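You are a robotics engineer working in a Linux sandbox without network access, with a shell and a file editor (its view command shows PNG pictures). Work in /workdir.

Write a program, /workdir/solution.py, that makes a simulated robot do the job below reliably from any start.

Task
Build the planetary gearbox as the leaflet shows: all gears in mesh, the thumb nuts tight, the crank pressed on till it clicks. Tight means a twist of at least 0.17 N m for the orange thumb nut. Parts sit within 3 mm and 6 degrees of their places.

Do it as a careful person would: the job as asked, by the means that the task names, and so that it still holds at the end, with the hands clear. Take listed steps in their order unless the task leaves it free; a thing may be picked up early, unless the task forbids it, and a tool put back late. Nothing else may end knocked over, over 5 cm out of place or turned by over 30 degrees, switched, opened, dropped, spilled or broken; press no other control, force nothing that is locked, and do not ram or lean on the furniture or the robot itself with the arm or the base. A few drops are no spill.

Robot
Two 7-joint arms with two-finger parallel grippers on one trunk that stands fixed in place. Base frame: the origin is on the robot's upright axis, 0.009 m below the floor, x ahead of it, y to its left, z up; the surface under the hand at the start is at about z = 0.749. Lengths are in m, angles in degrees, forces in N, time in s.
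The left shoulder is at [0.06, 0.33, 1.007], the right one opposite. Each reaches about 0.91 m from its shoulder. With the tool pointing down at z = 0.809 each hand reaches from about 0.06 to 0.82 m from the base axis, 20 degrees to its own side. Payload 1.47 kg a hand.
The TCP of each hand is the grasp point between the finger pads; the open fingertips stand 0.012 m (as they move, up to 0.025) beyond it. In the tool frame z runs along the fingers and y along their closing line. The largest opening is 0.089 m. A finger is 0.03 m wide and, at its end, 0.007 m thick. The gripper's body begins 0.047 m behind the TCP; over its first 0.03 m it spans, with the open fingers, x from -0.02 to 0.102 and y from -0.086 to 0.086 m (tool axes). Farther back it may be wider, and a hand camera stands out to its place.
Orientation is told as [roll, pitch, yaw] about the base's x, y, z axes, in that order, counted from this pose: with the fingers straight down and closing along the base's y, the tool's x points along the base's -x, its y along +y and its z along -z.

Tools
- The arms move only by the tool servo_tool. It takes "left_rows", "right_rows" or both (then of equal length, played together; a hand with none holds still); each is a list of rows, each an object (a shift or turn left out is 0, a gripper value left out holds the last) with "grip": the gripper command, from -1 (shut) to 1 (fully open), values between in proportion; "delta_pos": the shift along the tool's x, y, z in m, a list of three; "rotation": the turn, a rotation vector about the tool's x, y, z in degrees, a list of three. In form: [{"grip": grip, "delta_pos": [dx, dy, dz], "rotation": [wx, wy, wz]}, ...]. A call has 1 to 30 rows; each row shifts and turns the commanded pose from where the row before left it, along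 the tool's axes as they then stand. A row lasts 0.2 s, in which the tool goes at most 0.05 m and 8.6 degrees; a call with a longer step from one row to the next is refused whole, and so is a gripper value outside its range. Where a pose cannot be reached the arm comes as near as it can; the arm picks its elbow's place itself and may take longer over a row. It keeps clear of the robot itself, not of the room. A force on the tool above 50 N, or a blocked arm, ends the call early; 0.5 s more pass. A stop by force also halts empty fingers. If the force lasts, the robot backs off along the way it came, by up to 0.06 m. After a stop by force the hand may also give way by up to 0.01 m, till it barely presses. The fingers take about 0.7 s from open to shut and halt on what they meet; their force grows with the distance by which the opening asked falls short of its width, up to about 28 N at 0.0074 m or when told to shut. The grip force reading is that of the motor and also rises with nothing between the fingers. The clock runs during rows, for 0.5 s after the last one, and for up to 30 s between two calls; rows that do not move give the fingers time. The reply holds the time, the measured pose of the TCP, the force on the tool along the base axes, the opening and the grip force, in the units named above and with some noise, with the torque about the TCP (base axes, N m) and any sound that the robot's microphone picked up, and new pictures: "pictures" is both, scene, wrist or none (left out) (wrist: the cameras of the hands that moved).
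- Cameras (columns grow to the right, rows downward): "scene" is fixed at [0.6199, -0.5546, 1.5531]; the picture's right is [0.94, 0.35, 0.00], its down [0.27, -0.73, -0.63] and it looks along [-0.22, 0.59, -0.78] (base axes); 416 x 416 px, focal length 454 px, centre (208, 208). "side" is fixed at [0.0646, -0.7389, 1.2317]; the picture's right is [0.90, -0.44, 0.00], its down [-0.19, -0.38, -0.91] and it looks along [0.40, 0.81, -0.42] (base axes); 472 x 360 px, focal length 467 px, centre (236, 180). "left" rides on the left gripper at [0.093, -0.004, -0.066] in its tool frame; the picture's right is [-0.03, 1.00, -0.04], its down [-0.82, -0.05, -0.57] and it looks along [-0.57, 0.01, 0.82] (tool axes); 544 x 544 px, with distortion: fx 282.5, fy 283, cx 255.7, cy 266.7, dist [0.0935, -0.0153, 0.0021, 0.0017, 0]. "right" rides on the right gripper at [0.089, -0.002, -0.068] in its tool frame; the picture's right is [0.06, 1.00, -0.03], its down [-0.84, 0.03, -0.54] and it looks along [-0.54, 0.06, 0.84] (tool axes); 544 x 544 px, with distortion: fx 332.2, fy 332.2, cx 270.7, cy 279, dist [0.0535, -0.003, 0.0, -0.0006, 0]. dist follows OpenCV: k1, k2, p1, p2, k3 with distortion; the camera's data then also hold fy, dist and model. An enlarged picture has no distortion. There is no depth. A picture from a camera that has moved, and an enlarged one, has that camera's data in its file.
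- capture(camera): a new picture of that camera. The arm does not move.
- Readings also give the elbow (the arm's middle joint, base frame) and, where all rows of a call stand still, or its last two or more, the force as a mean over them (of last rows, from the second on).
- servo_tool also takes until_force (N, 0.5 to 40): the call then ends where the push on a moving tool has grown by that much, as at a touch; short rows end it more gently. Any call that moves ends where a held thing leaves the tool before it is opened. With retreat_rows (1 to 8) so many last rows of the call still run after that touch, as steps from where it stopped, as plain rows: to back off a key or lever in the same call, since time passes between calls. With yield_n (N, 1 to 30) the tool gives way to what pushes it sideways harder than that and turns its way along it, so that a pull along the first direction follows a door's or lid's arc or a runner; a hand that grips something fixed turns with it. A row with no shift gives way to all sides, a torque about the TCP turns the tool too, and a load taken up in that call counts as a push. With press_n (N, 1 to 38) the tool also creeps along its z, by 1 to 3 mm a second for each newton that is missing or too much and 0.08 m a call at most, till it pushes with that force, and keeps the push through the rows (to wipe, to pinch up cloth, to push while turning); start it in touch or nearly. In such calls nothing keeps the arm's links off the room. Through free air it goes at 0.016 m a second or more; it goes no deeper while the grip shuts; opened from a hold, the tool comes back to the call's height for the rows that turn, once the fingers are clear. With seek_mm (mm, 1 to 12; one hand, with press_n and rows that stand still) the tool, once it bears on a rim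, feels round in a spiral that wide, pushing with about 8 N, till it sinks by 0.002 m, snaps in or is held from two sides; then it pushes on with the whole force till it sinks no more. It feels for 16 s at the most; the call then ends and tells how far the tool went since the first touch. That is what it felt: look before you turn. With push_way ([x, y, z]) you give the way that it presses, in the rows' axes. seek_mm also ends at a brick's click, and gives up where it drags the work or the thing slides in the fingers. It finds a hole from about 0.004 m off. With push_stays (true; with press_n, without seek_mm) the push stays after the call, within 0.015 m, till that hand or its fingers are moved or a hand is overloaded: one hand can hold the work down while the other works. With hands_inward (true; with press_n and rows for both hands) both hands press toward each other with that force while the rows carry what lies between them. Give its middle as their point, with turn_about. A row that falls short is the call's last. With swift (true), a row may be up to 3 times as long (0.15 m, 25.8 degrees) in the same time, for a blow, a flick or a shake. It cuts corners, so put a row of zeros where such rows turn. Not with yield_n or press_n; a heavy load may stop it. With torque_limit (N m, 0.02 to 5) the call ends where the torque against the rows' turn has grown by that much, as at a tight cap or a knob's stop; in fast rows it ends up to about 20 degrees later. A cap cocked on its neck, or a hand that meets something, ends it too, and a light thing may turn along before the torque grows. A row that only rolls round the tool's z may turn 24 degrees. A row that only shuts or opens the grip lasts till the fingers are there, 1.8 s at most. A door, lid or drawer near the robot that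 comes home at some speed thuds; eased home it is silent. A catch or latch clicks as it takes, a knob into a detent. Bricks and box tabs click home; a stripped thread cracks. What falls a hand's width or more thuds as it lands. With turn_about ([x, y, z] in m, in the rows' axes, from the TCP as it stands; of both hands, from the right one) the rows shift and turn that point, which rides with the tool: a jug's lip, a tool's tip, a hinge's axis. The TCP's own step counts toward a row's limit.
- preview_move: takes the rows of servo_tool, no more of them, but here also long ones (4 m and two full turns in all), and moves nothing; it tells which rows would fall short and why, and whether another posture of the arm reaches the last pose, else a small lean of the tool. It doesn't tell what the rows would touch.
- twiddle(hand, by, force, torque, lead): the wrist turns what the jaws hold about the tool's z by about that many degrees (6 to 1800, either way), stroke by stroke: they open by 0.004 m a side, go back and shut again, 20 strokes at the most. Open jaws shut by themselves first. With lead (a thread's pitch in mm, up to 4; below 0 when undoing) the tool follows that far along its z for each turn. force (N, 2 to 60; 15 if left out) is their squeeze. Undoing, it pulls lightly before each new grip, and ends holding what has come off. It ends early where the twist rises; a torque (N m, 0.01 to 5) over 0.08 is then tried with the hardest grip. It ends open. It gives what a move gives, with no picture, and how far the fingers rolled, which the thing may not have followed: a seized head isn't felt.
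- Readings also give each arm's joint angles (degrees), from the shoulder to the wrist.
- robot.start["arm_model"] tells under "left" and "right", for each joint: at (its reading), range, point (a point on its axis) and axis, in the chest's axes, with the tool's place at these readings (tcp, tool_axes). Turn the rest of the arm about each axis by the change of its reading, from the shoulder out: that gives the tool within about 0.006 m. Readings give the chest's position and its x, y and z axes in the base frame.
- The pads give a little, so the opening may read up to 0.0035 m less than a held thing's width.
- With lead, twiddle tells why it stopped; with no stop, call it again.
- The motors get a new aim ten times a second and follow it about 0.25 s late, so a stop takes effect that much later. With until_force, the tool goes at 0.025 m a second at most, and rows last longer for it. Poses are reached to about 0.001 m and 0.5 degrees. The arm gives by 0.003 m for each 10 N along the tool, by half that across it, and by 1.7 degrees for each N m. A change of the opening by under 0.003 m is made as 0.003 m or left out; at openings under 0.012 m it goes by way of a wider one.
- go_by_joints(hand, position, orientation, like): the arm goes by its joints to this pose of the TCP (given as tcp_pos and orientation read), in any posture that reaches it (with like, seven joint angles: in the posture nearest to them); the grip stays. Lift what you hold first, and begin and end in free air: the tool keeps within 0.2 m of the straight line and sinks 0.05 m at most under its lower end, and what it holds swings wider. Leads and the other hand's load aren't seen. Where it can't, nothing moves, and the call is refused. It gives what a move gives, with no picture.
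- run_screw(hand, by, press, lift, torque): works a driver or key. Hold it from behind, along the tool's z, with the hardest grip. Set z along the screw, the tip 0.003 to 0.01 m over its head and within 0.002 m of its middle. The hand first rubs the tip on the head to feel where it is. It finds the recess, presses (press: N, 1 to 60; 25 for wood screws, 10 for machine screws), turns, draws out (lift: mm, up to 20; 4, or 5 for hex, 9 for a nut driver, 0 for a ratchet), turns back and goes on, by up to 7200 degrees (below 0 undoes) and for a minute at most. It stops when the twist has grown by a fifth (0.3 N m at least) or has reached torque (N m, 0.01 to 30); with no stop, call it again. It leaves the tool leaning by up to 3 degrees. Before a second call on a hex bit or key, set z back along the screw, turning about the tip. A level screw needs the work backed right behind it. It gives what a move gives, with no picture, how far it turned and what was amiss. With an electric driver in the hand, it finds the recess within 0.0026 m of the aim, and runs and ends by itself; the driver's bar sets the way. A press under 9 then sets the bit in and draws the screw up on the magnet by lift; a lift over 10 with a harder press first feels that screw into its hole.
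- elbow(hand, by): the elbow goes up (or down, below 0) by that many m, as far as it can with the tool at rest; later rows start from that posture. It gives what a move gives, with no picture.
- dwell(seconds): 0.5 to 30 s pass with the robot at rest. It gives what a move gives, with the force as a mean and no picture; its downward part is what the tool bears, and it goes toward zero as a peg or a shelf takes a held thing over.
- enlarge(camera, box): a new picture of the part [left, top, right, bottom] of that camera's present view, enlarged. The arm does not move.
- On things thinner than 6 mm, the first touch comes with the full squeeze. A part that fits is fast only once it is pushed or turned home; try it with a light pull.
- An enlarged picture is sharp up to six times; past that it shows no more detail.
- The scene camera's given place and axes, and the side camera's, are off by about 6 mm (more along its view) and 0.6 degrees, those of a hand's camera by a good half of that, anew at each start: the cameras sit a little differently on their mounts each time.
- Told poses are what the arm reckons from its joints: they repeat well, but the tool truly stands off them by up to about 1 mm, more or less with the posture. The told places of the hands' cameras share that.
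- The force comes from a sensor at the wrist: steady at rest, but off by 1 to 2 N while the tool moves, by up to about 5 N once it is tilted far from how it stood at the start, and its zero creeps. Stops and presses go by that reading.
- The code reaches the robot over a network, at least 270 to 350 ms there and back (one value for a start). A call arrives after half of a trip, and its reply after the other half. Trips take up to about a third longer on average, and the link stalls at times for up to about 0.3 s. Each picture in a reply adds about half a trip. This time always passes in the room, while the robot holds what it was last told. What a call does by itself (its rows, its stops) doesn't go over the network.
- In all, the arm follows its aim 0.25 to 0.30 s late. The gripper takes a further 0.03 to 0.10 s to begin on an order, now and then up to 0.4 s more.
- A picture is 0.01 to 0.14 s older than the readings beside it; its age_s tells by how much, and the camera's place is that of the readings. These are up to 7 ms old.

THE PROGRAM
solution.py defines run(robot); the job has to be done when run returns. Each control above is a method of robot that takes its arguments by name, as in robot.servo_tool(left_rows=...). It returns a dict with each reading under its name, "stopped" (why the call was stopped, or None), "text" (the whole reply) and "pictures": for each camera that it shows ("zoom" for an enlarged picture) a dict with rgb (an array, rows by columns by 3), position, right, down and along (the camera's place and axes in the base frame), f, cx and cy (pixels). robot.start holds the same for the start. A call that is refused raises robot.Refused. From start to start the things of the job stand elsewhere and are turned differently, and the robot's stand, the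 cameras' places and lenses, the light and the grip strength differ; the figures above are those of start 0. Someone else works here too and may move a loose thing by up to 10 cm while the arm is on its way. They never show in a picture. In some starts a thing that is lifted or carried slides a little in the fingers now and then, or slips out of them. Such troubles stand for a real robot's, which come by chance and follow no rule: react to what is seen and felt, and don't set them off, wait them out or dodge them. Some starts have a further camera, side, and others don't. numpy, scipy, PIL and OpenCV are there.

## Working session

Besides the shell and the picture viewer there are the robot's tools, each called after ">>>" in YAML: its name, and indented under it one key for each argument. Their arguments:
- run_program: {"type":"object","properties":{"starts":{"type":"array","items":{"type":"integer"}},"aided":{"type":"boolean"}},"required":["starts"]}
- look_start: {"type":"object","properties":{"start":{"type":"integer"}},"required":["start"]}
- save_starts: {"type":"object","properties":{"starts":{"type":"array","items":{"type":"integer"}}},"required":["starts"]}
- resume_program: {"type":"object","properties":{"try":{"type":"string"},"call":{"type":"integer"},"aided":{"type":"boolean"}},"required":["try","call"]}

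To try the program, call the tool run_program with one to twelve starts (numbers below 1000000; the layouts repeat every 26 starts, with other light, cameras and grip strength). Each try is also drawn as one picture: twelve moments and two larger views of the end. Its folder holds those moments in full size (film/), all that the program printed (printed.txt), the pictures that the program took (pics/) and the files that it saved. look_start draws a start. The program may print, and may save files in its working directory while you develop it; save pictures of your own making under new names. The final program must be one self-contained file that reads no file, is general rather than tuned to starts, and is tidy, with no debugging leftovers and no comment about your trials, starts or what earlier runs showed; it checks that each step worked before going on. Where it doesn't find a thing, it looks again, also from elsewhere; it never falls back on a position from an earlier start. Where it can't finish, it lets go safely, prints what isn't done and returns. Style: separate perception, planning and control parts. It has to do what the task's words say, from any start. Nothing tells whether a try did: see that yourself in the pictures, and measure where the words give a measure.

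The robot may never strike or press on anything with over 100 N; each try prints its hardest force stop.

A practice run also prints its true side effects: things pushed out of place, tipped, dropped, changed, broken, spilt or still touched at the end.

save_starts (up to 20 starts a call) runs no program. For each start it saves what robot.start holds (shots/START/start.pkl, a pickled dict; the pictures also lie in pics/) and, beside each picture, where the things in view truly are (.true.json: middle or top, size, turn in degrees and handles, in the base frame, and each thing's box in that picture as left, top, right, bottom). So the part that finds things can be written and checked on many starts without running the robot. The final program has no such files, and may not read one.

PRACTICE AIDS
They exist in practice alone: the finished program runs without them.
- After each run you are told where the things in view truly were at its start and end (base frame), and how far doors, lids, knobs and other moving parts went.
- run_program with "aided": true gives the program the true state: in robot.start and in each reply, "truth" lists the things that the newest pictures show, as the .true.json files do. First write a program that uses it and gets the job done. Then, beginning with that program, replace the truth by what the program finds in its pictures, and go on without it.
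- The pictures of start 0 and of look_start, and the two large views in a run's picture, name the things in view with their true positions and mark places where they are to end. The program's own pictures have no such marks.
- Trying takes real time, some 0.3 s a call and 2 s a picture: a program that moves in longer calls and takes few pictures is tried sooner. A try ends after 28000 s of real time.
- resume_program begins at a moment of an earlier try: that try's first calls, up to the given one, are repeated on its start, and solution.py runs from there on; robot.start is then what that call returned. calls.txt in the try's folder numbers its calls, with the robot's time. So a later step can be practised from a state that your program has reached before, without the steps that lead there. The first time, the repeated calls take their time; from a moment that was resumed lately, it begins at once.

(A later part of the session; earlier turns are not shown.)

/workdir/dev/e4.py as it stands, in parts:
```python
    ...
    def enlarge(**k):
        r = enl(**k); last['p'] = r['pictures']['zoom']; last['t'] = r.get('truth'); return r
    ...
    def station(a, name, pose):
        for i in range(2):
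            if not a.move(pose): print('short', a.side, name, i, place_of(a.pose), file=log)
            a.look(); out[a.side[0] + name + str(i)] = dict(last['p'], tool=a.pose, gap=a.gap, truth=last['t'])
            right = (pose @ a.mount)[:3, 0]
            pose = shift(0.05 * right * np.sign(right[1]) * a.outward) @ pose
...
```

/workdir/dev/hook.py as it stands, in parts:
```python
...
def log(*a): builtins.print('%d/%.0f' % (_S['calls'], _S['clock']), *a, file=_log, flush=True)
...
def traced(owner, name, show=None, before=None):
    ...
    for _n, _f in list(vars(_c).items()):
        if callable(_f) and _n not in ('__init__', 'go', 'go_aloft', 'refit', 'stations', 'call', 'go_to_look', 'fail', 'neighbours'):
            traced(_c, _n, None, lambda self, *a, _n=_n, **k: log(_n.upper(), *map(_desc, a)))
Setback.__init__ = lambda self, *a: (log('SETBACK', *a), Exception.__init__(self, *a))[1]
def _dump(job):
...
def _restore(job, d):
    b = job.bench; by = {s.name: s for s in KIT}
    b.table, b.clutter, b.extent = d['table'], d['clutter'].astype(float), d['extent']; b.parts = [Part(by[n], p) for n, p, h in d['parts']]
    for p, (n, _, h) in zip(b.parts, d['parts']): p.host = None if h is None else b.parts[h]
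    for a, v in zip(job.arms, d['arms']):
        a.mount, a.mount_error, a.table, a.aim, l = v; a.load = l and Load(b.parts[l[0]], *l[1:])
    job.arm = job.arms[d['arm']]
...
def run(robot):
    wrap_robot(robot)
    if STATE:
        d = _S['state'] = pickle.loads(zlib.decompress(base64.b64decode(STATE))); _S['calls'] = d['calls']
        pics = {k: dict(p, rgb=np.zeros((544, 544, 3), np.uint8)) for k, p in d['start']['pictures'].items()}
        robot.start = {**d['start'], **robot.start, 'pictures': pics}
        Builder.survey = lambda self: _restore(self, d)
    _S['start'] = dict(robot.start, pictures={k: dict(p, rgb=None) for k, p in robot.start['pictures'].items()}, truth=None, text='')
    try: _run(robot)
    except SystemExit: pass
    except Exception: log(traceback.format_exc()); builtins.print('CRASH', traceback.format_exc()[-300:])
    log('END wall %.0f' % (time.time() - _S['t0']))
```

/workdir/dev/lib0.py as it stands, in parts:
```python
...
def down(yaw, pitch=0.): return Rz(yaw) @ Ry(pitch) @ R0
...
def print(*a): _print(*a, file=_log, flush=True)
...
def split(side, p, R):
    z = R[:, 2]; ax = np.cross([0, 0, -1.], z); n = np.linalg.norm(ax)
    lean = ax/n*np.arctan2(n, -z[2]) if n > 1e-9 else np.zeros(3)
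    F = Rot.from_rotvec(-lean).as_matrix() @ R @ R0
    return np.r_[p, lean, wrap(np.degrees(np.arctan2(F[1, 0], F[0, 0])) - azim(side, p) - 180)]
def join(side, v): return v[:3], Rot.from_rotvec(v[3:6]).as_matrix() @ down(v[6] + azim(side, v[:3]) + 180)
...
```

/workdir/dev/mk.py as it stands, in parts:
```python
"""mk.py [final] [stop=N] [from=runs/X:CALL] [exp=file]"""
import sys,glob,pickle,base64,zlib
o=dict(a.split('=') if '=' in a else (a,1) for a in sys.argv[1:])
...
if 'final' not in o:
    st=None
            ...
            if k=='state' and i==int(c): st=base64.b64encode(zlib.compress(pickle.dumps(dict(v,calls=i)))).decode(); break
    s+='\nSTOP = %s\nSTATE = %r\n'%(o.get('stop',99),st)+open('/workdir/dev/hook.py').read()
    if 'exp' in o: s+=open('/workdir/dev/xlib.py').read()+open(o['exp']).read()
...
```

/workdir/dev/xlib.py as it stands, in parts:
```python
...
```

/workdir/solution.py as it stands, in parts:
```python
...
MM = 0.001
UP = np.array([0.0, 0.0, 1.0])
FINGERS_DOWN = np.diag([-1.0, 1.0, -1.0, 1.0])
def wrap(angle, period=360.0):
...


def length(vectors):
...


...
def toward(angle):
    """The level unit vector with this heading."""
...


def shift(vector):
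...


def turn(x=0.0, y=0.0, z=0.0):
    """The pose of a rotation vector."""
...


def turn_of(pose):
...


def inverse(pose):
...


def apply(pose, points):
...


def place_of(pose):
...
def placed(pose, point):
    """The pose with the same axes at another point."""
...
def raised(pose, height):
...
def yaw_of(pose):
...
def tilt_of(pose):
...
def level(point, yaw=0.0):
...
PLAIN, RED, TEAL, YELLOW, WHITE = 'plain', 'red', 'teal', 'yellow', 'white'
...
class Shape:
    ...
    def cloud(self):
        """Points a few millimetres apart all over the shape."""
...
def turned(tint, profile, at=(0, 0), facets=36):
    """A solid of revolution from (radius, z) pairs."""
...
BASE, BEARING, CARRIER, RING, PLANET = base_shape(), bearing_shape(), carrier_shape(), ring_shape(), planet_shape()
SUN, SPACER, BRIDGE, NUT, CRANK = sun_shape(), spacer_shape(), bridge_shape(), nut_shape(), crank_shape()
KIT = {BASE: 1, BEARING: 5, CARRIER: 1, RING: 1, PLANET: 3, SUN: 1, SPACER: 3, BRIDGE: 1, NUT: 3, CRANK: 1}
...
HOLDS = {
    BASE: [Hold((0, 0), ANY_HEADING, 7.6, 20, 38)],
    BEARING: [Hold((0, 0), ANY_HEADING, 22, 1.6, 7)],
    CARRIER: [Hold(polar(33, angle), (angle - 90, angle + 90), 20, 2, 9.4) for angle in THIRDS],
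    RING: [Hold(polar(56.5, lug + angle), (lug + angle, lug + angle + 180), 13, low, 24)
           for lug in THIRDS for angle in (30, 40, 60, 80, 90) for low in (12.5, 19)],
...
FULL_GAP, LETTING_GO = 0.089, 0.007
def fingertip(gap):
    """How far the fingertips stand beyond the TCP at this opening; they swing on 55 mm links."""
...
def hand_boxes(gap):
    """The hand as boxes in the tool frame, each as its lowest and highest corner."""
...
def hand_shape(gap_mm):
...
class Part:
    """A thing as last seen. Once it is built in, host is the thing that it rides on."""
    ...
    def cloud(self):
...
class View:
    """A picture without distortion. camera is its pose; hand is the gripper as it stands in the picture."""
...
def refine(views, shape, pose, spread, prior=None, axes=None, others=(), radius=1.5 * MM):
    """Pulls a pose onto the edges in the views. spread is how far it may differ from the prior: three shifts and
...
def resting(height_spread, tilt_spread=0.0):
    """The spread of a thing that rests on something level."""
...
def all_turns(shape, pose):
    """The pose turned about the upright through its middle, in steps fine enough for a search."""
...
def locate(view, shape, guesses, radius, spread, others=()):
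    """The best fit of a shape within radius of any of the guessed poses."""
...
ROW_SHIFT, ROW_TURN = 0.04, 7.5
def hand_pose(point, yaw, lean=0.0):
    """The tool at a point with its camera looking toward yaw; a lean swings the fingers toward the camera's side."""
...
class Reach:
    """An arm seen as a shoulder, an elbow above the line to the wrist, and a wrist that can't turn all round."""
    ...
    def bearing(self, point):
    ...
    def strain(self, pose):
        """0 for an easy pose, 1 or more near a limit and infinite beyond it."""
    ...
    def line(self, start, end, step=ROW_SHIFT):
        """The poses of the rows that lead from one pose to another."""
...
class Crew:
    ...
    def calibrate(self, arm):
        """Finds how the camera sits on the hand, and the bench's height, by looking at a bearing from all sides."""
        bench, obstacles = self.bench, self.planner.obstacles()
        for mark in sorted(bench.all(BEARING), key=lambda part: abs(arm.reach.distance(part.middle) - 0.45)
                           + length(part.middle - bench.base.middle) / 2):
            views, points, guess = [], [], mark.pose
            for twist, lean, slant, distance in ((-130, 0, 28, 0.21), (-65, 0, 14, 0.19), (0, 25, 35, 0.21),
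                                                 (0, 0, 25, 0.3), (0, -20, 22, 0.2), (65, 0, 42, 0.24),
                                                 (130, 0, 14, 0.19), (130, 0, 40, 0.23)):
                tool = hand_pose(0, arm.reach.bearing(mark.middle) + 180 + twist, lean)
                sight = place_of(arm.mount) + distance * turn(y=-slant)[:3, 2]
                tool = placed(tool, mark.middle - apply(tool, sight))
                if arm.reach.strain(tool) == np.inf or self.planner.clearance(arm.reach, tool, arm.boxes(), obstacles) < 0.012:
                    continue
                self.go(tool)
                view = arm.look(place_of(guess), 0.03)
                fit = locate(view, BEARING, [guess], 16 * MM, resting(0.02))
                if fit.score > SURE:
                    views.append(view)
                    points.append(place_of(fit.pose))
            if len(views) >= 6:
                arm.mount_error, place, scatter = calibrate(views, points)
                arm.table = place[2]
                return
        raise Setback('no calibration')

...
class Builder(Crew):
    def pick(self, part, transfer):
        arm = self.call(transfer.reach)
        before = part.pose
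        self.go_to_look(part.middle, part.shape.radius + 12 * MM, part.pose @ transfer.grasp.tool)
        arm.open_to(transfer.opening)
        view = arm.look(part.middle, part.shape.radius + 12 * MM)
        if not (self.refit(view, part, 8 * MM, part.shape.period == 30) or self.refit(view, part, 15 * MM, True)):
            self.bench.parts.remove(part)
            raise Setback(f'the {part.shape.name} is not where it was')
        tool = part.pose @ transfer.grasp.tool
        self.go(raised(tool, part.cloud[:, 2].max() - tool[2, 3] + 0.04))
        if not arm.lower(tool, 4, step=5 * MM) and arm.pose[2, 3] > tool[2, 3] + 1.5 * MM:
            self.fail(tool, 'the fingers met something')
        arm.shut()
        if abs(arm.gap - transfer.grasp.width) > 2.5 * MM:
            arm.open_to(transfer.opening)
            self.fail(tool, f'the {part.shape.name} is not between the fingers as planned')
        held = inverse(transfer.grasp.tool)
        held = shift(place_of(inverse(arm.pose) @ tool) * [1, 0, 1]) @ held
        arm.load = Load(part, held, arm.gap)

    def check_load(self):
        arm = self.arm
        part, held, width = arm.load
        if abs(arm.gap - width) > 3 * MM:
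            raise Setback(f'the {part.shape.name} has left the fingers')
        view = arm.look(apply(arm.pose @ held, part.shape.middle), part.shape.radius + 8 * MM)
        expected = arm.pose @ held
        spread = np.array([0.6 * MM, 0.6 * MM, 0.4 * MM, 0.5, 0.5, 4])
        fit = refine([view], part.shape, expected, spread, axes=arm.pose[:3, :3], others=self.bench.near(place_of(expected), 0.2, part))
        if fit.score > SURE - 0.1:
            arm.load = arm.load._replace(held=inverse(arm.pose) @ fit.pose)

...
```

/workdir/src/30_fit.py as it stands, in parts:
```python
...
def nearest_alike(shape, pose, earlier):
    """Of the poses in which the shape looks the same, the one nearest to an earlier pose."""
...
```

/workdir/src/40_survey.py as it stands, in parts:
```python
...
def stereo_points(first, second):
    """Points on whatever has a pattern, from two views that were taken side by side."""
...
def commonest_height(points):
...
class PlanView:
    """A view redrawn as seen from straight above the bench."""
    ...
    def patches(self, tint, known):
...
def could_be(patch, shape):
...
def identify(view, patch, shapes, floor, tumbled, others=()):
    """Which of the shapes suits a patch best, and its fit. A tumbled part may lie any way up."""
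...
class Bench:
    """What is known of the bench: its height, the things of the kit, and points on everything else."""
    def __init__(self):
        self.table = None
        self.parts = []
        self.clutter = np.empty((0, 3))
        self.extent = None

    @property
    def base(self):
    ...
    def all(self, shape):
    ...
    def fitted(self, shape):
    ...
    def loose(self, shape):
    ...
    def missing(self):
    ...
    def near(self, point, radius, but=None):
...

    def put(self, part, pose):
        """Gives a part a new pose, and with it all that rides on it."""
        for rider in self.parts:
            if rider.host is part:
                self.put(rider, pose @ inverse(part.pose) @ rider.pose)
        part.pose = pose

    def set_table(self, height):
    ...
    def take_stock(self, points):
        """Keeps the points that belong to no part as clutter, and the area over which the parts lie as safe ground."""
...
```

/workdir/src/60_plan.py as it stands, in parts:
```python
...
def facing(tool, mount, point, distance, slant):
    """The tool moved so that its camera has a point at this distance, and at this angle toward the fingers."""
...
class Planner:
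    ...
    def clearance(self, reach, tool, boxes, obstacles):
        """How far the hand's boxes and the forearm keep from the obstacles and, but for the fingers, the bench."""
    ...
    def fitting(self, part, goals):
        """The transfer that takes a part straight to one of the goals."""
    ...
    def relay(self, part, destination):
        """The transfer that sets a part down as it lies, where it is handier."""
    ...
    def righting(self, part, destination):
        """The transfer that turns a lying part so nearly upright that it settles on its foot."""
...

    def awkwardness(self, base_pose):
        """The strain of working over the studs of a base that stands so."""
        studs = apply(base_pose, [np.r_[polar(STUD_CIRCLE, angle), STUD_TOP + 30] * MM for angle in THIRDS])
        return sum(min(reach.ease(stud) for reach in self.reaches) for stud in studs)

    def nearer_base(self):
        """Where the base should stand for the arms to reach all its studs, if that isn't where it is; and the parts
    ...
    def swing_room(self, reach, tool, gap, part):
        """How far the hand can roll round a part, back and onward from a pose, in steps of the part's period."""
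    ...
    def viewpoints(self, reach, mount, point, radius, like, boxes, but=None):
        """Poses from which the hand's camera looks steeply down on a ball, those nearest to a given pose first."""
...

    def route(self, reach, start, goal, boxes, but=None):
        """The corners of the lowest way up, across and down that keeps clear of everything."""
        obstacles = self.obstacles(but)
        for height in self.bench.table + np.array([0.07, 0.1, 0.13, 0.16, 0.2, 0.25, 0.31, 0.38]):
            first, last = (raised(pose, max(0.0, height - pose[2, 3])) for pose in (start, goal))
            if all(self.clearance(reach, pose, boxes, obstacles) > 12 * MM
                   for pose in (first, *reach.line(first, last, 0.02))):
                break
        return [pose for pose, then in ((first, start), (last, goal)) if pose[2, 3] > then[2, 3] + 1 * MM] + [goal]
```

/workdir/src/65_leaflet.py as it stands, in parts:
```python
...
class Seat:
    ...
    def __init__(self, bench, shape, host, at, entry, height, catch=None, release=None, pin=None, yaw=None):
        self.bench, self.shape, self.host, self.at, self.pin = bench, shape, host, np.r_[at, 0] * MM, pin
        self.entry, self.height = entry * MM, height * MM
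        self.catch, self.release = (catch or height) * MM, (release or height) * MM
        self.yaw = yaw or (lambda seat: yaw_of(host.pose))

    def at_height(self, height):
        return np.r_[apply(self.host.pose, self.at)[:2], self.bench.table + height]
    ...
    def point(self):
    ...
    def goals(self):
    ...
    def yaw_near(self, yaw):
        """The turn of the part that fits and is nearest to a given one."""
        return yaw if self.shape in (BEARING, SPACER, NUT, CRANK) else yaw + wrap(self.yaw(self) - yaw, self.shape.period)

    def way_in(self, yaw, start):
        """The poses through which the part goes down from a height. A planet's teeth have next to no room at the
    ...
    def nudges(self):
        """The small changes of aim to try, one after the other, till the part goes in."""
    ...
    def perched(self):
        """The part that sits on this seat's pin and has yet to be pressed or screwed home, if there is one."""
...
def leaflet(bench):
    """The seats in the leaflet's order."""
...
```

```bash
cd /workdir && cat > src/70_control.py <<'E'
# ----------------------------------------------------------------------------------------------------------------
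# Control: one arm with its gripper and camera
# ----------------------------------------------------------------------------------------------------------------

TOUCH, CREEP = 2.2, 1.2 * MM  # the force that counts as a touch, and the row's length while feeling for it


class Setback(Exception):
    """A step didn't go as planned; it may be tried anew."""


# held is the part's pose in the tool frame, refuge a pose on the bench in which it can be set down.
Load = namedtuple('Load', 'part held width refuge')


def camera_pose(picture):
    pose = shift(picture['position'])
    axes = np.transpose([picture[axis] for axis in ('right', 'down', 'along')])
    pose[:3, :3] = Rotation.from_matrix(axes).as_matrix()
    return pose


def grip_row(gap):
    return {'grip': float(min(2 * gap / FULL_GAP - 1, 1))}


class Arm:
    """aim is the commanded pose, from which each row starts, and pose the measured one."""

    def __init__(self, robot, side):
        self.robot, self.side = robot, side
        start = robot.start
        self.reach = Reach(start['chest position'] + np.array(start['arm_model'][side]['point'][0]))
        self.outward = np.sign(self.reach.shoulder[1])
        self.pose = self.force = self.twist = self.gap = self.clicked = None
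        self.read(start)
        self.aim = self.pose
        self.lens = start['pictures'][side]
        self.mount = inverse(self.pose) @ camera_pose(self.lens)
        self.mount_error = np.eye(4)
        self.table = None
        self.load = None

    @property
    def height(self):
        return self.pose[2, 3]

    @property
    def holding(self):
        return self.load is not None and self.gap > self.load.width - 4 * MM

    def read(self, reply):
        orientation = Rotation.from_euler('xyz', reply[f'{self.side}_orientation'], degrees=True)
        self.pose = shift(reply[f'{self.side}_tcp_pos']) @ turn(*orientation.as_rotvec(degrees=True)) @ FINGERS_DOWN
        self.force, self.twist = np.array(reply[f'{self.side}_wrist_force']), reply[f'{self.side}_wrist_torque'][2]
        self.gap = reply[f'{self.side}_finger_gap']
        self.clicked = any(sound in reply['text'] for sound in ('snap', 'click'))
        return reply

    def send(self, rows, **options):
        return self.read(self.robot.servo_tool(**{f'{self.side}_rows': rows}, **options))

    def follow(self, poses, gap=None, **options):
        """Sets the fingers if asked, and goes through the poses, one to a row. Tells whether it got to the last."""
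        for first in range(0, len(poses), 29):
            stretch = [self.aim] + poses[first:first + 29]
            steps = [inverse(before) @ after for before, after in itertools.pairwise(stretch)]
            rows = [{'delta_pos': place_of(step).round(6).tolist(), 'rotation': turn_of(step).round(4).tolist()}
                    for step in steps]
            reply = self.send(rows if gap is None else [grip_row(gap), *rows], **options)
            if reply['stopped'] or 'out of reach' in reply['text']:
                self.aim = self.pose
                return False
            lag = inverse(stretch[-1]) @ self.pose
            self.aim = stretch[-1] @ shift(0.15 * place_of(lag)) @ turn(*0.15 * turn_of(lag))
        return True

    def move(self, *goals, step=ROW_SHIFT, **options):
        legs = itertools.pairwise([self.aim, *goals])
        return self.follow([pose for leg in legs for pose in self.reach.line(*leg, step)], **options)

    def roll(self, start, angle, **options):
        """Goes to a pose close by and rolls round the tool's axis from there."""
        angles = np.linspace(0, angle, int(np.ceil(abs(angle) / 23)) + 1)
        return self.follow([start @ turn(z=stage) for stage in angles], **options)

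    def lower(self, goal, force=TOUCH, step=CREEP):
        """Goes down to a pose, or till something pushes back. Tells whether it got there."""
        arrived = self.move(goal, step=step, until_force=force)
        if not arrived:
            self.aim = raised(goal, self.height - goal[2, 3])
        return arrived

    def sink(self, goal, beyond=2.5 * MM):
        """Eases down to a pose and a little beyond, giving way to a push from the side, till it gets no further.
        Tells how far above the pose it ends."""
        below = raised(goal, -beyond)
        for _ in range(15):
            before = self.height
            if self.lower(below) or not goal[2, 3] + 1 * MM < self.height < before - 0.3 * MM:
                break
            below = shift(0.15 * MM * self.force * [1, 1, 0]) @ below
        return self.height - goal[2, 3]

    def press(self, height, force):
        """Pushes straight down till something clicks, the tool comes to a stop near this height or the force is
        reached. Under load the arm would swing away from its shoulder, so each step also aims against that."""
        spot, inward = place_of(self.pose), -toward(self.reach.bearing(place_of(self.pose)))
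        sliding_force, sunk = 0.0, 0.0
        for _ in range(40):
            home = self.height < height + 1.2 * MM and self.force[2] > sliding_force + 5
            if home or self.clicked or self.force[2] > force:
                return
            step, before = min(4 * MM, (force + 3 - self.force[2]) * 0.4 * MM), self.height
            aside = 0.4 * max(step - sunk - 1 * MM, 0) * inward
            aside += 0.15 * MM * self.force + 0.5 * (spot - place_of(self.pose))
            move = np.r_[aside[:2], -step]
            stopped = self.send([{'delta_pos': (move @ self.aim[:3, :3]).tolist()}])['stopped']
            self.aim = self.pose if stopped else shift(move) @ self.aim
            sunk = before - self.height
            if sunk > 1.5 * MM:
                sliding_force = self.force[2]

    def back_off(self, goal):
        """Leaves a contact for a pose close by. The robot halts a move as the contact ends, so it is asked again."""
        return any(self.move(goal, step=8 * MM) for _ in range(3))

    def open_to(self, gap):
        if abs(gap - self.gap) > 2 * MM or self.load:
            self.send([grip_row(gap)])
        self.load = None

    def shut(self):
        self.send([grip_row(0)])

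    def boxes(self):
        """The hand and what it holds as boxes in the tool frame."""
        boxes = hand_boxes(round(self.gap, 3))
        if self.load:
            corners = apply(self.load.held, self.load.part.shape.corners)
            boxes = np.concatenate([boxes, [[corners.min(axis=0), corners.max(axis=0)]]])
        return boxes

    def look(self, point=None, radius=None):
        """A view of all that the camera sees, or of a ball about a point."""
        size = np.array(self.lens['rgb'].shape[1::-1])
        centre, half = size / 2, size.min() / 2
        if point is not None:
            local = apply(inverse(self.pose @ self.mount @ self.mount_error), point)
            slope = local[:2] / max(local[2], 0.02)
            bulge = np.polyval([self.lens['dist'][1], self.lens['dist'][0], 1], min(slope @ slope, 1))
            half = np.clip(self.lens['f'] * bulge * radius / max(local[2], 0.02), half / 6, half)
            centre = np.clip([self.lens['cx'], self.lens['cy']] + self.lens['f'] * bulge * slope, half, size - half)
        box = np.clip(np.r_[centre - half, centre + half], 0, np.r_[size, size])
        picture = self.robot.enlarge(camera=self.side, box=box.tolist())['pictures']['zoom']
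        told = camera_pose(picture)
        self.pose = told @ inverse(self.mount)
        return View(picture['rgb'], told @ self.mount_error, picture['f'], (picture['cx'], picture['cy']),
                    Part(hand_shape(round(self.gap / MM)), self.pose))


# ----------------------------------------------------------------------------------------------------------------
# Control: the two arms, of which one works while the other waits at its side
# ----------------------------------------------------------------------------------------------------------------

ALOFT = 1.12


class Crew:
    def __init__(self, robot):
        self.bench = Bench()
        self.arms = [Arm(robot, side) for side in ('left', 'right')]
        self.planner = Planner(self.bench, [arm.reach for arm in self.arms])
        self.arm = None

    def park(self, arm):
        self.go_aloft(arm, hand_pose([0.3, 0.5 * arm.outward, ALOFT], 150 * arm.outward))

    def go_aloft(self, arm, pose):
        """Takes an arm to a pose above everything, drawing it in as it rises."""
        for _ in range(3):
            out = toward(arm.reach.bearing(place_of(arm.aim)))
            stages = [shift(-max(0.0, arm.reach.distance(place_of(arm.aim)) - farthest) * out)
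                      @ raised(arm.aim, max(0.0, height - arm.aim[2, 3]))
                      for height, farthest in ((ALOFT - 0.24, 1.0), (ALOFT, 0.6))]
            if arm.move(*stages, pose):
                return
        raise Setback('an arm stopped on its way up')

    def call(self, reach):
        """Makes the arm with this reach the working one."""
        arm = next(arm for arm in self.arms if arm.reach is reach)
        if self.arm not in (None, arm):
            self.park(self.arm)
        if arm.table is not None:
            self.bench.set_table(arm.table)
        self.arm = arm
        return arm

    def fail(self, pose, reason):
        self.planner.failures.append((self.arm.reach, pose))
        raise Setback(reason)

    def go(self, pose):
        arm = self.arm
        if not arm.move(*self.planner.route(arm.reach, arm.aim, pose, arm.boxes(), arm.load and arm.load.part)):
            self.fail(pose, 'the arm stopped on its way')

    def go_to_look(self, point, radius, like):
        """Takes the camera to where it sees a ball well, the hand turned much like a given pose, and looks."""
        arm = self.arm
        poses = self.planner.viewpoints(arm.reach, arm.mount, point, radius, like, arm.boxes(),
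                                        arm.load and arm.load.part)
        pose = next(poses, None)
        if pose is None:
            self.fail(like, 'there is no place to look from')
        self.go(pose)
        return arm.look(point, radius)


E
cat > src/75_scout.py <<'E'
# ----------------------------------------------------------------------------------------------------------------
# The job: finding things
# ----------------------------------------------------------------------------------------------------------------

SURE, LIKELY = 0.55, 0.45  # the scores from which a fit is believed: of a new part, and of one that is expected


class Scout(Crew):
    def stations(self):
        return [(arm, hand_pose([x, y * arm.outward, ALOFT], 180, lean)) for arm in self.arms
                for x, y, lean in ((0.4, 0.13, 20), (0.62, 0.13, 35), (0.62, 0.4, 35), (0.4, 0.4, 20))]

    def scan(self, view, wanted, tumbled):
        """Looks closely at each wanted patch that may be a missing part. Gives the parts found with their views."""
        bench, found = self.bench, []
        plan = PlanView(view, bench.table)
        for tint in (PLAIN, TEAL, YELLOW, RED, WHITE):
            if not any(shape.tint == tint for shape in bench.missing()):
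                continue
            for patch in sorted(plan.patches(tint, bench.parts), key=lambda patch: -patch.radius):
                shapes = [shape for shape in bench.missing() if could_be(patch, shape)]
                if shapes and wanted(patch):
                    close = self.arm.look(patch.middle, 1.25 * patch.radius + 0.025)
                    shape, fit = identify(close, patch, shapes, bench.table, tumbled, bench.near(patch.middle, 0.1))
                    if fit.score > SURE and bench.add(Part(shape, fit.pose)):
                        found.append((self.arm, bench.parts[-1], close))
        return found

    def survey_from(self, pose, eyes):
        """Scans the part of the bench that is nearer to this station than to the others. Gives a view, the points
        that two views side by side have shown, and the parts found."""
        arm, bench, views = self.arm, self.bench, []
        for side in (-0.025, 0.025):
            self.go_aloft(arm, shift(side * (pose @ arm.mount)[:3, 0]) @ pose)
            views.append(arm.look())
        points, eye = stereo_points(*views), place_of(pose @ arm.mount)
        if bench.table is None:
            bench.table = commonest_height(points) - 5 * MM

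        def is_near_and_low(patch):
            heights = points[length((points - patch.middle)[:, :2]) < patch.radius + 0.01, 2] - bench.table
            return (length(eye - patch.middle) < length(eyes - patch.middle).min() + 0.03
                    and len(heights) > 5 and np.median(heights) < 0.04)

        return views[0], points, self.scan(views[1], is_near_and_low, False)

    def survey(self):
        """Finds the kit and the clutter, and how the cameras sit on the hands."""
        bench, stations, clouds, found = self.bench, self.stations(), [], []
        eyes = np.array([place_of(pose @ arm.mount) for arm, pose in stations])
        for arm in self.arms:
            self.park(arm)
        for arm, pose in stations:
            self.call(arm.reach)
            view, points, parts = self.survey_from(pose, eyes)
            clouds.append((arm, view, points))
            found += parts
        found += self.search_all_over(tumbled=False)
        if not bench.all(BASE):
            raise Setback('the base is nowhere to be seen')
        for arm in sorted(self.arms, key=lambda arm: arm is not self.arm):
            self.calibrate(self.call(arm.reach))
        self.call(self.arm.reach)
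        for arm, part, view in found:
            view.camera = view.camera @ arm.mount_error
            guess = raised(part.pose, bench.table - part.cloud[:, 2].min())
            fit = locate(view, part.shape, [guess], 15 * MM, resting(0.5 * MM, 0 if part.upright else 5))
            part.pose = fit.pose if fit.score > SURE else guess
        bench.take_stock(np.vstack([apply(view.camera @ arm.mount_error @ inverse(view.camera), points)
                                    for arm, view, points in clouds]))

    def calibrate(self, arm):
        """Finds how the camera sits on the hand, and the bench's height, by looking at a bearing from all sides."""
        base = self.bench.base
        for mark in sorted(self.bench.all(BEARING), key=lambda part: abs(arm.reach.distance(part.middle) - 0.45)
                           + length(part.middle - base.middle) / 2):
            views, points = [], []
            for tool in self.planner.round_trip(arm.reach, arm.mount, mark.middle, arm.boxes()):
                self.go(tool)
                view = arm.look(mark.middle, 0.03)
                fit = locate(view, BEARING, [mark.pose], 16 * MM, resting(0.02))
                if fit.score > SURE:
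                    views.append(view)
                    points.append(place_of(fit.pose))
            if len(views) >= 6:
                arm.mount_error, place, scatter = calibrate(views, points)
                if scatter < 3:
                    arm.table = place[2]
                    return
        raise Setback('a camera could not be calibrated')

    def search_all_over(self, tumbled):
        """Looks for the missing parts from one station after the other. Gives those found with their views."""
        bench, found = self.bench, []
        for arm, pose in sorted(self.stations(), key=lambda station: station[0] is not self.arm):
            if bench.missing():
                self.go_aloft(self.call(arm.reach), pose)
                found += self.scan(arm.look(), lambda patch: bench.may_hold(patch.middle), tumbled)
        return found

    def search(self):
        """Looks for the parts that were lost sight of: from three sides round where they were, then all over."""
        bench = self.bench
        for spot, yaw in itertools.product(bench.last_seen, (0, 100, -100)):
            if bench.missing():
                arm = self.call(min(self.planner.reaches, key=lambda reach: reach.distance(spot)
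                                    - 0.1 * (reach is self.arm.reach)))
                view = self.go_to_look(spot, 0.13, hand_pose(0, arm.reach.bearing(spot) + 180 + yaw))
                self.scan(view if yaw == 0 else arm.look(), lambda patch: bench.may_hold(patch.middle), True)
        bench.last_seen = []
        self.search_all_over(tumbled=True)

    def neighbours(self, part, *left_out):
        """What may hide a part: the things round it and what the hand holds."""
        load = self.arm.load
        held = [Part(load.part.shape, self.arm.pose @ load.held)] if load else []
        return held + [other for other in self.bench.near(part.middle, 0.1, part)
                       if other not in (load and load.part, *left_out)]

    def sight(self, view, part, radius, turns=False):
        """The pose in which a view shows a part near where it was, or None."""
        guesses = all_turns(part.shape, part.pose) if turns else [part.pose]
        fit = locate(view, part.shape, guesses, radius, resting(0.1 * MM, 0 if part.upright else 3),
                     self.neighbours(part))
        return nearest_alike(part.shape, fit.pose, part.pose) if fit.score > LIKELY else None

    def refit(self, view, part, radius, turns=False):
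        """Moves a part to where a view shows it, if it does. Tells whether it does."""
        pose = self.sight(view, part, radius, turns)
        if pose is not None:
            carried = self.bench.base if part is self.bench.landmark else part
            self.bench.put(carried, pose @ inverse(part.pose) @ carried.pose)
        return pose is not None

    def find_part(self, part, like):
        """Measures a loose part from close by."""
        view = self.go_to_look(part.middle, part.shape.radius + 12 * MM, like)
        if not (self.refit(view, part, 8 * MM, part.shape.period == 30) or self.refit(view, part, 15 * MM, True)):
            self.bench.lose(part, part.middle)
            raise Setback(f'the {part.shape.name} is not where it was')

    def find_gearbox(self):
        """Measures how the gearbox stands, from where the hand is or else from further off. Gives the view."""
        bench = self.bench
        view = self.arm.look(bench.base.middle, 0.105)
        if self.refit(view, bench.landmark, 15 * MM, True):
            return view
        for yaw in (0, 90, -90):
            view = self.go_to_look(bench.base.middle, 0.16, turn(z=yaw) @ self.arm.aim)
            if self.refit(view, bench.landmark, 0.11, True):
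                view = self.go_to_look(bench.base.middle, 0.105, self.arm.aim)
                if self.refit(view, bench.landmark, 15 * MM, True):
                    return view
        raise Setback('the gearbox is not where it was')

    def find_gears(self):
        """Measures how the gearbox stands and how its open gears are turned."""
        bench, view = self.bench, self.find_gearbox()
        if not bench.fitted(SUN):
            for part in bench.fitted(CARRIER) + bench.fitted(PLANET):
                pose = self.sight(view, part, 2 * MM, True)
                if pose is not None:
                    bench.put(part, placed(pose, place_of(part.pose)))

    def find_pin(self, seat):
        """Measures the pin of a seat from close by, where it can be seen."""
        guide = seat.guide
        view = self.arm.look(seat.at_height(seat.entry - 5 * MM), 0.022)
        fit = locate(view, guide.shape, [guide.pose], 2.5 * MM, np.array([1 * MM, 1 * MM, 0, 0, 0, 0]),
                     self.neighbours(guide, seat.host))
        if fit.score > SURE:
            self.bench.put(seat.host, shift(place_of(fit.pose) - place_of(guide.pose)) @ seat.host.pose)

    def find_load(self):
        """Measures how the part sits in the fingers."""
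        arm = self.arm
        shape, axes, expected = arm.load.part.shape, arm.pose[:3, :3], arm.pose @ arm.load.held
        if not arm.holding:
            raise Setback(f'the {shape.name} has left the fingers')
        view = arm.look(apply(expected, shape.middle), shape.radius + 10 * MM)
        others = self.bench.near(place_of(expected), 0.2, arm.load.part)
        fit = refine([view], shape, expected, np.array([0.6 * MM, 0.6 * MM, 0.3 * MM, 0.5, 0.5, 4]),
                     axes=axes, others=others)
        if fit.score < 0.7:
            pivot = shift(apply(arm.pose, (fingertip(arm.gap) - 4 * MM) * UP))
            guesses = [raised(pivot @ turn(*angle * axes[:, 1]) @ inverse(pivot) @ expected, -drop * MM)
                       for angle, drop in itertools.product((-14, -7, 0, 7, 14), (0, 3))]
            slid = max((refine([view], shape, rough.pose, np.array([4 * MM, 1 * MM, 4 * MM, 1, 10, 6]), axes=axes,
                               others=others) for rough in search(view, shape, guesses, 8 * MM, others)[:3]),
                       key=lambda fit: fit.score)
            fit = slid if slid.score > fit.score + 0.1 else fit
        if fit.score < LIKELY:
            raise Setback(f'the {shape.name} sits badly in the fingers')
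        arm.load = arm.load._replace(held=inverse(arm.pose) @ fit.pose)

    def inspect(self, part):
        """Measures the place, height and tilt of a part that was just let go, from two sides at least."""
        arm, radius = self.arm, part.shape.radius + 10 * MM
        views = [arm.look(part.middle, radius)]
        for yaw in (0, 60, -120):
            views.append(self.go_to_look(part.middle, radius, turn(z=yaw) @ arm.aim))
            others = self.neighbours(part)
            guesses = all_turns(part.shape, part.pose) if part.shape.period == 30 or yaw else [part.pose]
            guess = search(views[-1], part.shape, guesses, (10 if yaw else 3) * MM, others)[0].pose
            fit = refine(views[-2:], part.shape, guess, resting(0.01, 5), others=others, radius=2.5 * MM)
            if fit.score > LIKELY:
                part.pose = nearest_alike(part.shape, fit.pose, part.pose)
                return
        self.bench.lose(part, part.middle)
        raise Setback(f'the {part.shape.name} is not where it was put')


E
cat > src/80_job.py <<'E'
# ----------------------------------------------------------------------------------------------------------------
# The job: building
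# ----------------------------------------------------------------------------------------------------------------

ATTEMPTS = 9
PRESS_FORCE = 40
PRESS_GAP = {BEARING: 14.5 * MM, CRANK: 0.0}  # the fingertips straddle a bearing's pin
THREAD_PITCH = 1 * MM
SNUG, TIGHT, TIGHT_ENOUGH = 0.06, 0.24, 0.2  # twists in N m; the job asks for 0.17


class Builder(Scout):
    def pick(self, part, transfer, refuge):
        arm = self.call(transfer.reach)
        self.find_part(part, part.pose @ transfer.grasp.tool)
        arm.open_to(transfer.opening)
        tool = part.pose @ transfer.grasp.tool
        self.go(raised(tool, part.cloud[:, 2].max() - tool[2, 3] + 0.04))
        if not arm.lower(tool, 4, step=5 * MM) and arm.height > tool[2, 3] + 1.5 * MM:
            self.fail(tool, 'the fingers met something')
        arm.shut()
        if abs(arm.gap - transfer.grasp.width) > 2.5 * MM:
            arm.open_to(transfer.opening)
            self.fail(tool, f'the {part.shape.name} is not between the fingers as planned')
        held = shift(place_of(inverse(arm.pose) @ tool) * [1, 0, 1]) @ inverse(transfer.grasp.tool)
        arm.load = Load(part, held, arm.gap, refuge)

    def let_go(self, spare=LETTING_GO):
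        arm = self.arm
        self.bench.put(arm.load.part, arm.pose @ arm.load.held)
        arm.open_to(arm.load.width + spare)

    def set_down(self):
        """Puts what the hand holds on the bench. A part that is set down askew settles on its foot."""
        arm = self.arm
        part, held, _, goal = arm.load
        tool = goal @ inverse(held)
        self.go(raised(tool, 0.03))
        arm.lower(raised(tool, -0.5 * MM), 3, step=2.5 * MM)
        if not arm.holding:
            raise Setback(f'the {part.shape.name} has left the fingers')
        settles = 5 < tilt_of(goal) < 45
        self.let_go(2.5 * LETTING_GO if settles else LETTING_GO)
        if tilt_of(goal) < 45:
            part.pose = level([*place_of(part.pose)[:2], self.bench.table], yaw_of(part.pose))
        if settles:
            arm.back_off(arm.aim @ shift(-0.03 * UP))

    def shift_part(self, part, transfer):
        if transfer is None:
            raise Setback(f'the {part.shape.name} can not be got at')
        self.pick(part, transfer, transfer.goal)
        self.set_down()

    def free_hand(self):
        """After a setback: sets down what the hand still holds, and looks for whatever has gone missing."""
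        arm = self.arm
        if arm.holding:
            self.set_down()
        elif arm.load:
            self.bench.lose(arm.load.part, place_of(arm.pose @ arm.load.held))
            arm.load = None
        if self.bench.last_seen:
            self.search()

    def draw_base_near(self):
        """Moves the base a little if the arms can't work over all its studs."""
        for _ in range(ATTEMPTS):
            goal, blocking = self.planner.nearer_base()
            if not blocking:
                break
            self.shift_part(blocking[0], self.planner.relay(blocking[0], place_of(goal)))
        if goal is not None:
            self.shift_part(self.bench.base, self.planner.fitting(self.bench.base, [goal]))

    def fetch(self, seat):
        """Picks up a part for a seat, after standing it upright or bringing it nearer where that is needed."""
        bench, planner = self.bench, self.planner
        if not bench.loose(seat.shape):
            self.search()
        for _ in range(5):
            parts = sorted(bench.loose(seat.shape), key=lambda part: length(part.middle - seat.point))
            astray = [part for part in parts if bench.is_on_base(part)]
            plans = [] if astray else [(part, planner.fitting(part, seat.goals())) for part in parts]
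            plans = [(part, transfer) for part, transfer in plans if transfer]
            if plans:
                part, transfer = min(plans, key=lambda plan: plan[1].cost - 0.3 * (plan[1].reach is self.arm.reach))
                self.pick(part, transfer, part.pose)
                return part, transfer
            moves = ((part, planner.handier(part, seat.point)) for part in astray or parts)
            move = next((move for move in moves if move[1]), None)
            if move is None:
                break
            self.shift_part(*move)
        raise Setback(f'no {seat.shape.name} can be got at')

    def insert(self, seat, yaw):
        """Takes the held part over its seat, and eases it down till it is home or has to be pressed or screwed."""
        arm = self.arm
        self.go(level(seat.at_height(seat.hover), yaw) @ inverse(arm.load.held))
        self.find_load()
        self.find_gears()
        hover = level(seat.at_height(seat.hover), seat.yaw_near(yaw)) @ inverse(arm.load.held)
        if length(place_of(hover) - place_of(arm.aim)) > 8 * MM:
            self.go(hover)
            self.find_load()
        if seat.shape.footprint < 0.06:
            self.find_pin(seat)
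        start = seat.entry + 4 * MM
        for nudge in seat.nudges():
            if tilt_of(arm.load.held) < 174:
                break
            first, *lead, last = (pose @ nudge @ inverse(arm.load.held)
                                  for pose in seat.way_in(seat.yaw_near(yaw), start))
            arm.move(raised(first, max(0.0, arm.height - first[2, 3] - 5 * MM)), first, step=5 * MM, until_force=5)
            if all(arm.lower(pose) for pose in lead):
                arm.sink(last)
            height = seat.release + arm.height - last[2, 3]
            if arm.holding and seat.release - 2.8 * MM < height < seat.catch + 1.5 * MM:
                self.let_go()
                return
            if not seat.catch < height < seat.entry + 4 * MM:
                break
            start = height + 2.5 * MM
            arm.move(raised(arm.aim, 2.5 * MM))
            self.find_load()
        arm.back_off(raised(arm.aim, max(0.0, hover[2, 3] - arm.height)))
        self.fail(raised(hover, seat.release - seat.hover), f'the {seat.shape.name} does not go in')

    def press_home(self, part, seat, tool):
        """Presses a part down its pin with the fingertips; in the grip it would slip and cock."""
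        arm, gap = self.arm, PRESS_GAP[part.shape]
        reach_down = part.shape.height + fingertip(gap)
        over = placed(tool, place_of(part.pose) + (reach_down + 4 * MM) * UP)
        home = seat.point[2] + reach_down
        arm.back_off(over)
        arm.open_to(gap)
        if not arm.lower(raised(over, home - over[2, 3] - 2 * MM), step=1.5 * MM):
            arm.press(home - 5 * MM * (part.shape is CRANK), PRESS_FORCE)
        clicked = arm.clicked
        part.pose = level(place_of(arm.pose) - reach_down * UP, yaw_of(part.pose))
        arm.back_off(raised(over, arm.height + 12 * MM - over[2, 3]))
        return clicked or part.shape is not CRANK

    def run_down(self, nut, seat, tool):
        """Turns a nut stroke by stroke till it is snug, and leaves the open fingers round it."""
        arm, gap = self.arm, (HOLDS[NUT][0].width + 9) * MM
        back, onward = self.planner.swing_room(arm.reach, tool, gap, nut)
        stroke, way, angle = max(onward - back, NUT.period), nut.pose[2, 3] - seat.point[2], 0
        arm.lower(tool, 4, step=5 * MM)
        for turned_by in range(0, 10 * 360, stroke):
            start = raised(tool, -min(THREAD_PITCH * turned_by / 360, way))
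            arm.roll(start @ turn(z=angle), back - angle, gap=gap)
            free = arm.roll(raised(start, -1.2 * THREAD_PITCH) @ turn(z=back), stroke, gap=0.0, torque_limit=SNUG)
            angle = back + (yaw_of(start @ turn(z=back)) - yaw_of(arm.pose) + 15) % 360 - 15
            if not free:
                arm.roll(arm.aim, -NUT.period * min(3, round((angle - back) / NUT.period)), gap=gap)
                return True
        arm.open_to(gap)
        return False

    def tighten(self):
        """Turns a snug nut on in small steps and tells whether it got tight. Where the whole gearbox begins to turn
        along, the hand bears down on it."""
        arm = self.arm
        gap, slack, twists = arm.gap, arm.twist, []
        arm.shut()
        while len(twists) < 15 and max(twists, default=0) < TIGHT:
            arm.follow([raised(arm.aim, -3 * MM * (len(twists) == 10)) @ turn(z=4)] * 4)
            twists.append(arm.twist - slack)
        arm.open_to(gap)
        return max(twists) >= TIGHT_ENOUGH

    def fasten(self, part, seat, tool):
        """Presses or screws home a part that sits on its pin. Tells whether it was felt or heard to get there."""
        if part.shape is not NUT:
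            return self.press_home(part, seat, tool)
        held = inverse(tool) @ part.pose
        tight = self.run_down(part, seat, tool) and self.tighten()
        part.pose = self.arm.pose @ held
        return tight

    def place(self, seat):
        """One attempt to fill a seat, or to finish what an earlier attempt has left."""
        part = seat.perched() if seat.transfer else None
        resumed = part is not None
        if not resumed:
            part, seat.transfer = self.fetch(seat)
            self.insert(seat, yaw_of(seat.transfer.goal))
        fast = seat.catch == seat.height
        if not fast:
            yaw = yaw_of(nearest_alike(part.shape, part.pose, seat.transfer.goal))
            tool = level(place_of(part.pose), yaw) @ seat.transfer.grasp.tool
            if resumed:
                self.call(seat.transfer.reach).open_to(seat.transfer.grasp.width + LETTING_GO)
                self.go(raised(tool, 0.03))
            fast = self.fasten(part, seat, tool)
        self.inspect(part)
        if part.shape is NUT:
            self.find_gearbox()
        miss = place_of(part.pose) - seat.point
        if not fast or length(miss[:2]) > 5 * MM or abs(miss[2]) > 1.5 * MM or tilt_of(part.pose) > 4:
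            raise Setback(f'the {part.shape.name} is not home')
        self.bench.settle(part, seat)

    def persist(self, step):
        """Does a step, and after each setback frees the hand and does it anew."""
        for attempts_left in reversed(range(ATTEMPTS)):
            try:
                self.free_hand()
                return step()
            except Setback:
                if not attempts_left:
                    raise

    def build_in(self, seat):
        self.persist(lambda: self.place(seat))

    def withdraw(self):
        """Sets down what the hand holds and takes it clear of the bench."""
        if self.arm.holding:
            self.persist(self.free_hand)
        self.park(self.arm)


def run(robot):
    builder = Builder(robot)
    try:
        builder.survey()
        builder.persist(builder.draw_base_near)
        for seat in leaflet(builder.bench):
            builder.build_in(seat)
        print('The gearbox is built.')
    except (Setback, robot.Refused) as reason:
        print(f'Stopped, because {reason}. Not built in: {builder.bench.left_over()}.')
    try:
        builder.withdraw()
    except (Setback, robot.Refused) as reason:
        print(f'The hand may not be clear, because {reason}.')
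E
python3 - <<'E'
def sub(f,a,b):
    s=open(f).read(); assert s.count(a)==1,(f,a,s.count(a)); open(f,'w').write(s.replace(a,b))
sub('/workdir/src/65_leaflet.py','''        self.yaw = yaw or (lambda seat: yaw_of(host.pose))
''','''        self.yaw = yaw or (lambda seat: yaw_of(host.pose))
        self.transfer = None
''')
sub('/workdir/src/65_leaflet.py','''        return yaw if self.shape in (BEARING, SPACER, NUT, CRANK) else yaw + wrap(self.yaw(self) - yaw, self.shape.period)
''','''        if self.shape in (BEARING, SPACER, NUT, CRANK):
            return yaw
        return yaw + wrap(self.yaw(self) - yaw, self.shape.period)
''')
f='/workdir/src/40_survey.py'
sub(f,'''        self.extent = None
''','''        self.extent = None
        self.last_seen = []
''')
sub(f,'''    def put(self, part, pose):''','''    def left_over(self):
        counts = {shape: count - len(self.fitted(shape)) for shape, count in KIT.items() if shape is not BASE}
        return ', '.join(f'{count} x {shape.name}' for shape, count in counts.items() if count)

    def is_on_base(self, part):
        return length((part.middle - self.base.middle)[:2]) < BASE.footprint

    def may_hold(self, point):
        """Whether a point is one at which a missing part may lie: near the others and not in the clutter."""
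        return bool(self.near(point, 0.25)) and length((self.clutter - point)[:, :2]).min(initial=1) > 8 * MM

    def add(self, part):
        """Takes note of a part unless another is known in its place. Tells whether it is new."""
        if any(length(other.middle - part.middle) < 12 * MM for other in self.parts):
            return False
        self.parts.append(part)
        return True

    def lose(self, part, point):
        self.parts.remove(part)
        self.last_seen.append(np.r_[point[:2], self.table])

    def settle(self, part, seat):
        """Takes note that a part is built in. It sits on its pin, so its place tells where its host now stands."""
        self.put(seat.host, shift((place_of(part.pose) - seat.point) * [1, 1, 0]) @ seat.host.pose)
        part.pose, part.host = level(seat.point, yaw_of(part.pose)), seat.host

    def put(self, part, pose):''')
sub('/workdir/src/60_plan.py','''    def route(self,''','''    def round_trip(self, reach, mount, point, boxes):
        """Poses that show the camera a point from all sides and in all parts of its picture."""
        obstacles = self.obstacles()
        for twist, lean, slant, distance in ((-130, 0, 28, 0.21), (-65, 0, 14, 0.19), (0, 25, 35, 0.21),
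                                             (0, 0, 25, 0.3), (0, -20, 22, 0.2), (65, 0, 42, 0.24),
                                             (130, 0, 14, 0.19), (130, 0, 40, 0.23)):
            tool = facing(hand_pose(0, reach.bearing(point) + 180 + twist, lean), mount, point, distance, slant)
            if reach.strain(tool) < np.inf and self.clearance(reach, tool, boxes, obstacles) > 12 * MM:
                yield tool

    def route(self,''')
sub('/workdir/src/60_plan.py','''    def awkwardness(self''','''    def handier(self, part, destination):
        return (not part.upright and self.righting(part, destination)) or self.relay(part, destination)

    def awkwardness(self''')
h='/workdir/dev/hook.py'
sub(h,"'fail', 'neighbours')","'fail', 'neighbours', 'sight', 'persist', 'free_hand', 'find_gears', 'build_in', 'scan', 'fasten')")
sub(h,"        Builder.survey = lambda self: _restore(self, d)\n","        Builder.survey = lambda self: _restore(self, d); Builder.draw_base_near = lambda self: None\n")
sub(h,"Setback.__init__ =","traced(Bench, 'settle', None, lambda b, p, s: log('SEATED', p.shape.name, (place_of(p.pose) - s.point) * 1e3, 't%.1f' % tilt_of(p.pose)))\ntraced(Arm, 'sink', lambda r, *a, **k: log('SUNK %.1f' % (r * 1e3)))\nSetback.__init__ =")
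E
python3 dev/mk.py && python3 -m pyflakes solution.py 2>&1 | head; awk 'length>120' src/*.py
```

```text
python3.13: No module named pyflakes
```

```bash
cd /workdir && python3 - <<'E'
def sub(f,a,b):
    s=open(f).read(); assert s.count(a)==1,(f,a,s.count(a)); open(f,'w').write(s.replace(a,b))
sub('src/75_scout.py','''                pose = self.sight(view, part, 2 * MM, True)
                if pose is not None:
                    bench.put(part, placed(pose, place_of(part.pose)))
''','''                self.refit(view, part, 2.5 * MM, True)
''')
sub('src/75_scout.py','''    def sight(self, view, part, radius, turns=False):
        """The pose in which a view shows a part near where it was, or None."""
''','''    def refit(self, view, part, radius, turns=False):
        """Moves a part to where a view shows it, if that is near where it was. Tells whether it is."""
''')
sub('src/75_scout.py','''        return nearest_alike(part.shape, fit.pose, part.pose) if fit.score > LIKELY else None

    def refit(self, view, part, radius, turns=False):
        """Moves a part to where a view shows it, if it does. Tells whether it does."""
        pose = self.sight(view, part, radius, turns)
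        if pose is not None:
            carried = self.bench.base if part is self.bench.landmark else part
            self.bench.put(carried, pose @ inverse(part.pose) @ carried.pose)
        return pose is not None
''','''        if fit.score > LIKELY:
            moved = self.bench.base if part is self.bench.landmark else part
            self.bench.put(moved, nearest_alike(part.shape, fit.pose, part.pose) @ inverse(part.pose) @ moved.pose)
        return fit.score > LIKELY
''')
E
cat > dev/sub.py <<'E'
def sub(f,a,b):
    f='/workdir/'+f if f[0]!='/' else f
    s=open(f).read(); assert s.count(a)==1,(f,a,s.count(a)); open(f,'w').write(s.replace(a,b))
E
cat > dev/D <<'E'
#!/usr/bin/env python3
"""D RUN : digest"""
import sys,glob,re
for d in sorted(glob.glob('/workdir/runs/%s*'%sys.argv[1]),key=lambda d:int(d.split('start')[1])):
    try: L=open(d+'/log.txt').read().split('\n')
    except Exception: print(d,'no log'); continue
    out=[]; n=0
    for l in L:
        c=l.split('/')[0]
        if ' SEATED' in l: n+=1
        if 'SETBACK' in l: out.append('%s[%d]:%s'%(c,n,l.split('SETBACK ')[1].replace('the ','')))
        if 'Traceback' in l: out.append('CRASH '+' '.join(x.strip() for x in L[-7:-2])[:300])
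    end=[l for l in L if 'END' in l]
    print(d.split('_')[-1],'seated',n,end[-1].replace(' END','') if end else '', 'relays',sum('SHIFT_PART' in l for l in L),'|','; '.join(out)[:int(sys.argv[2]) if len(sys.argv)>2 else 700])
E
chmod +x dev/D; python3 dev/mk.py stop=7
```

```text
(no output)
```

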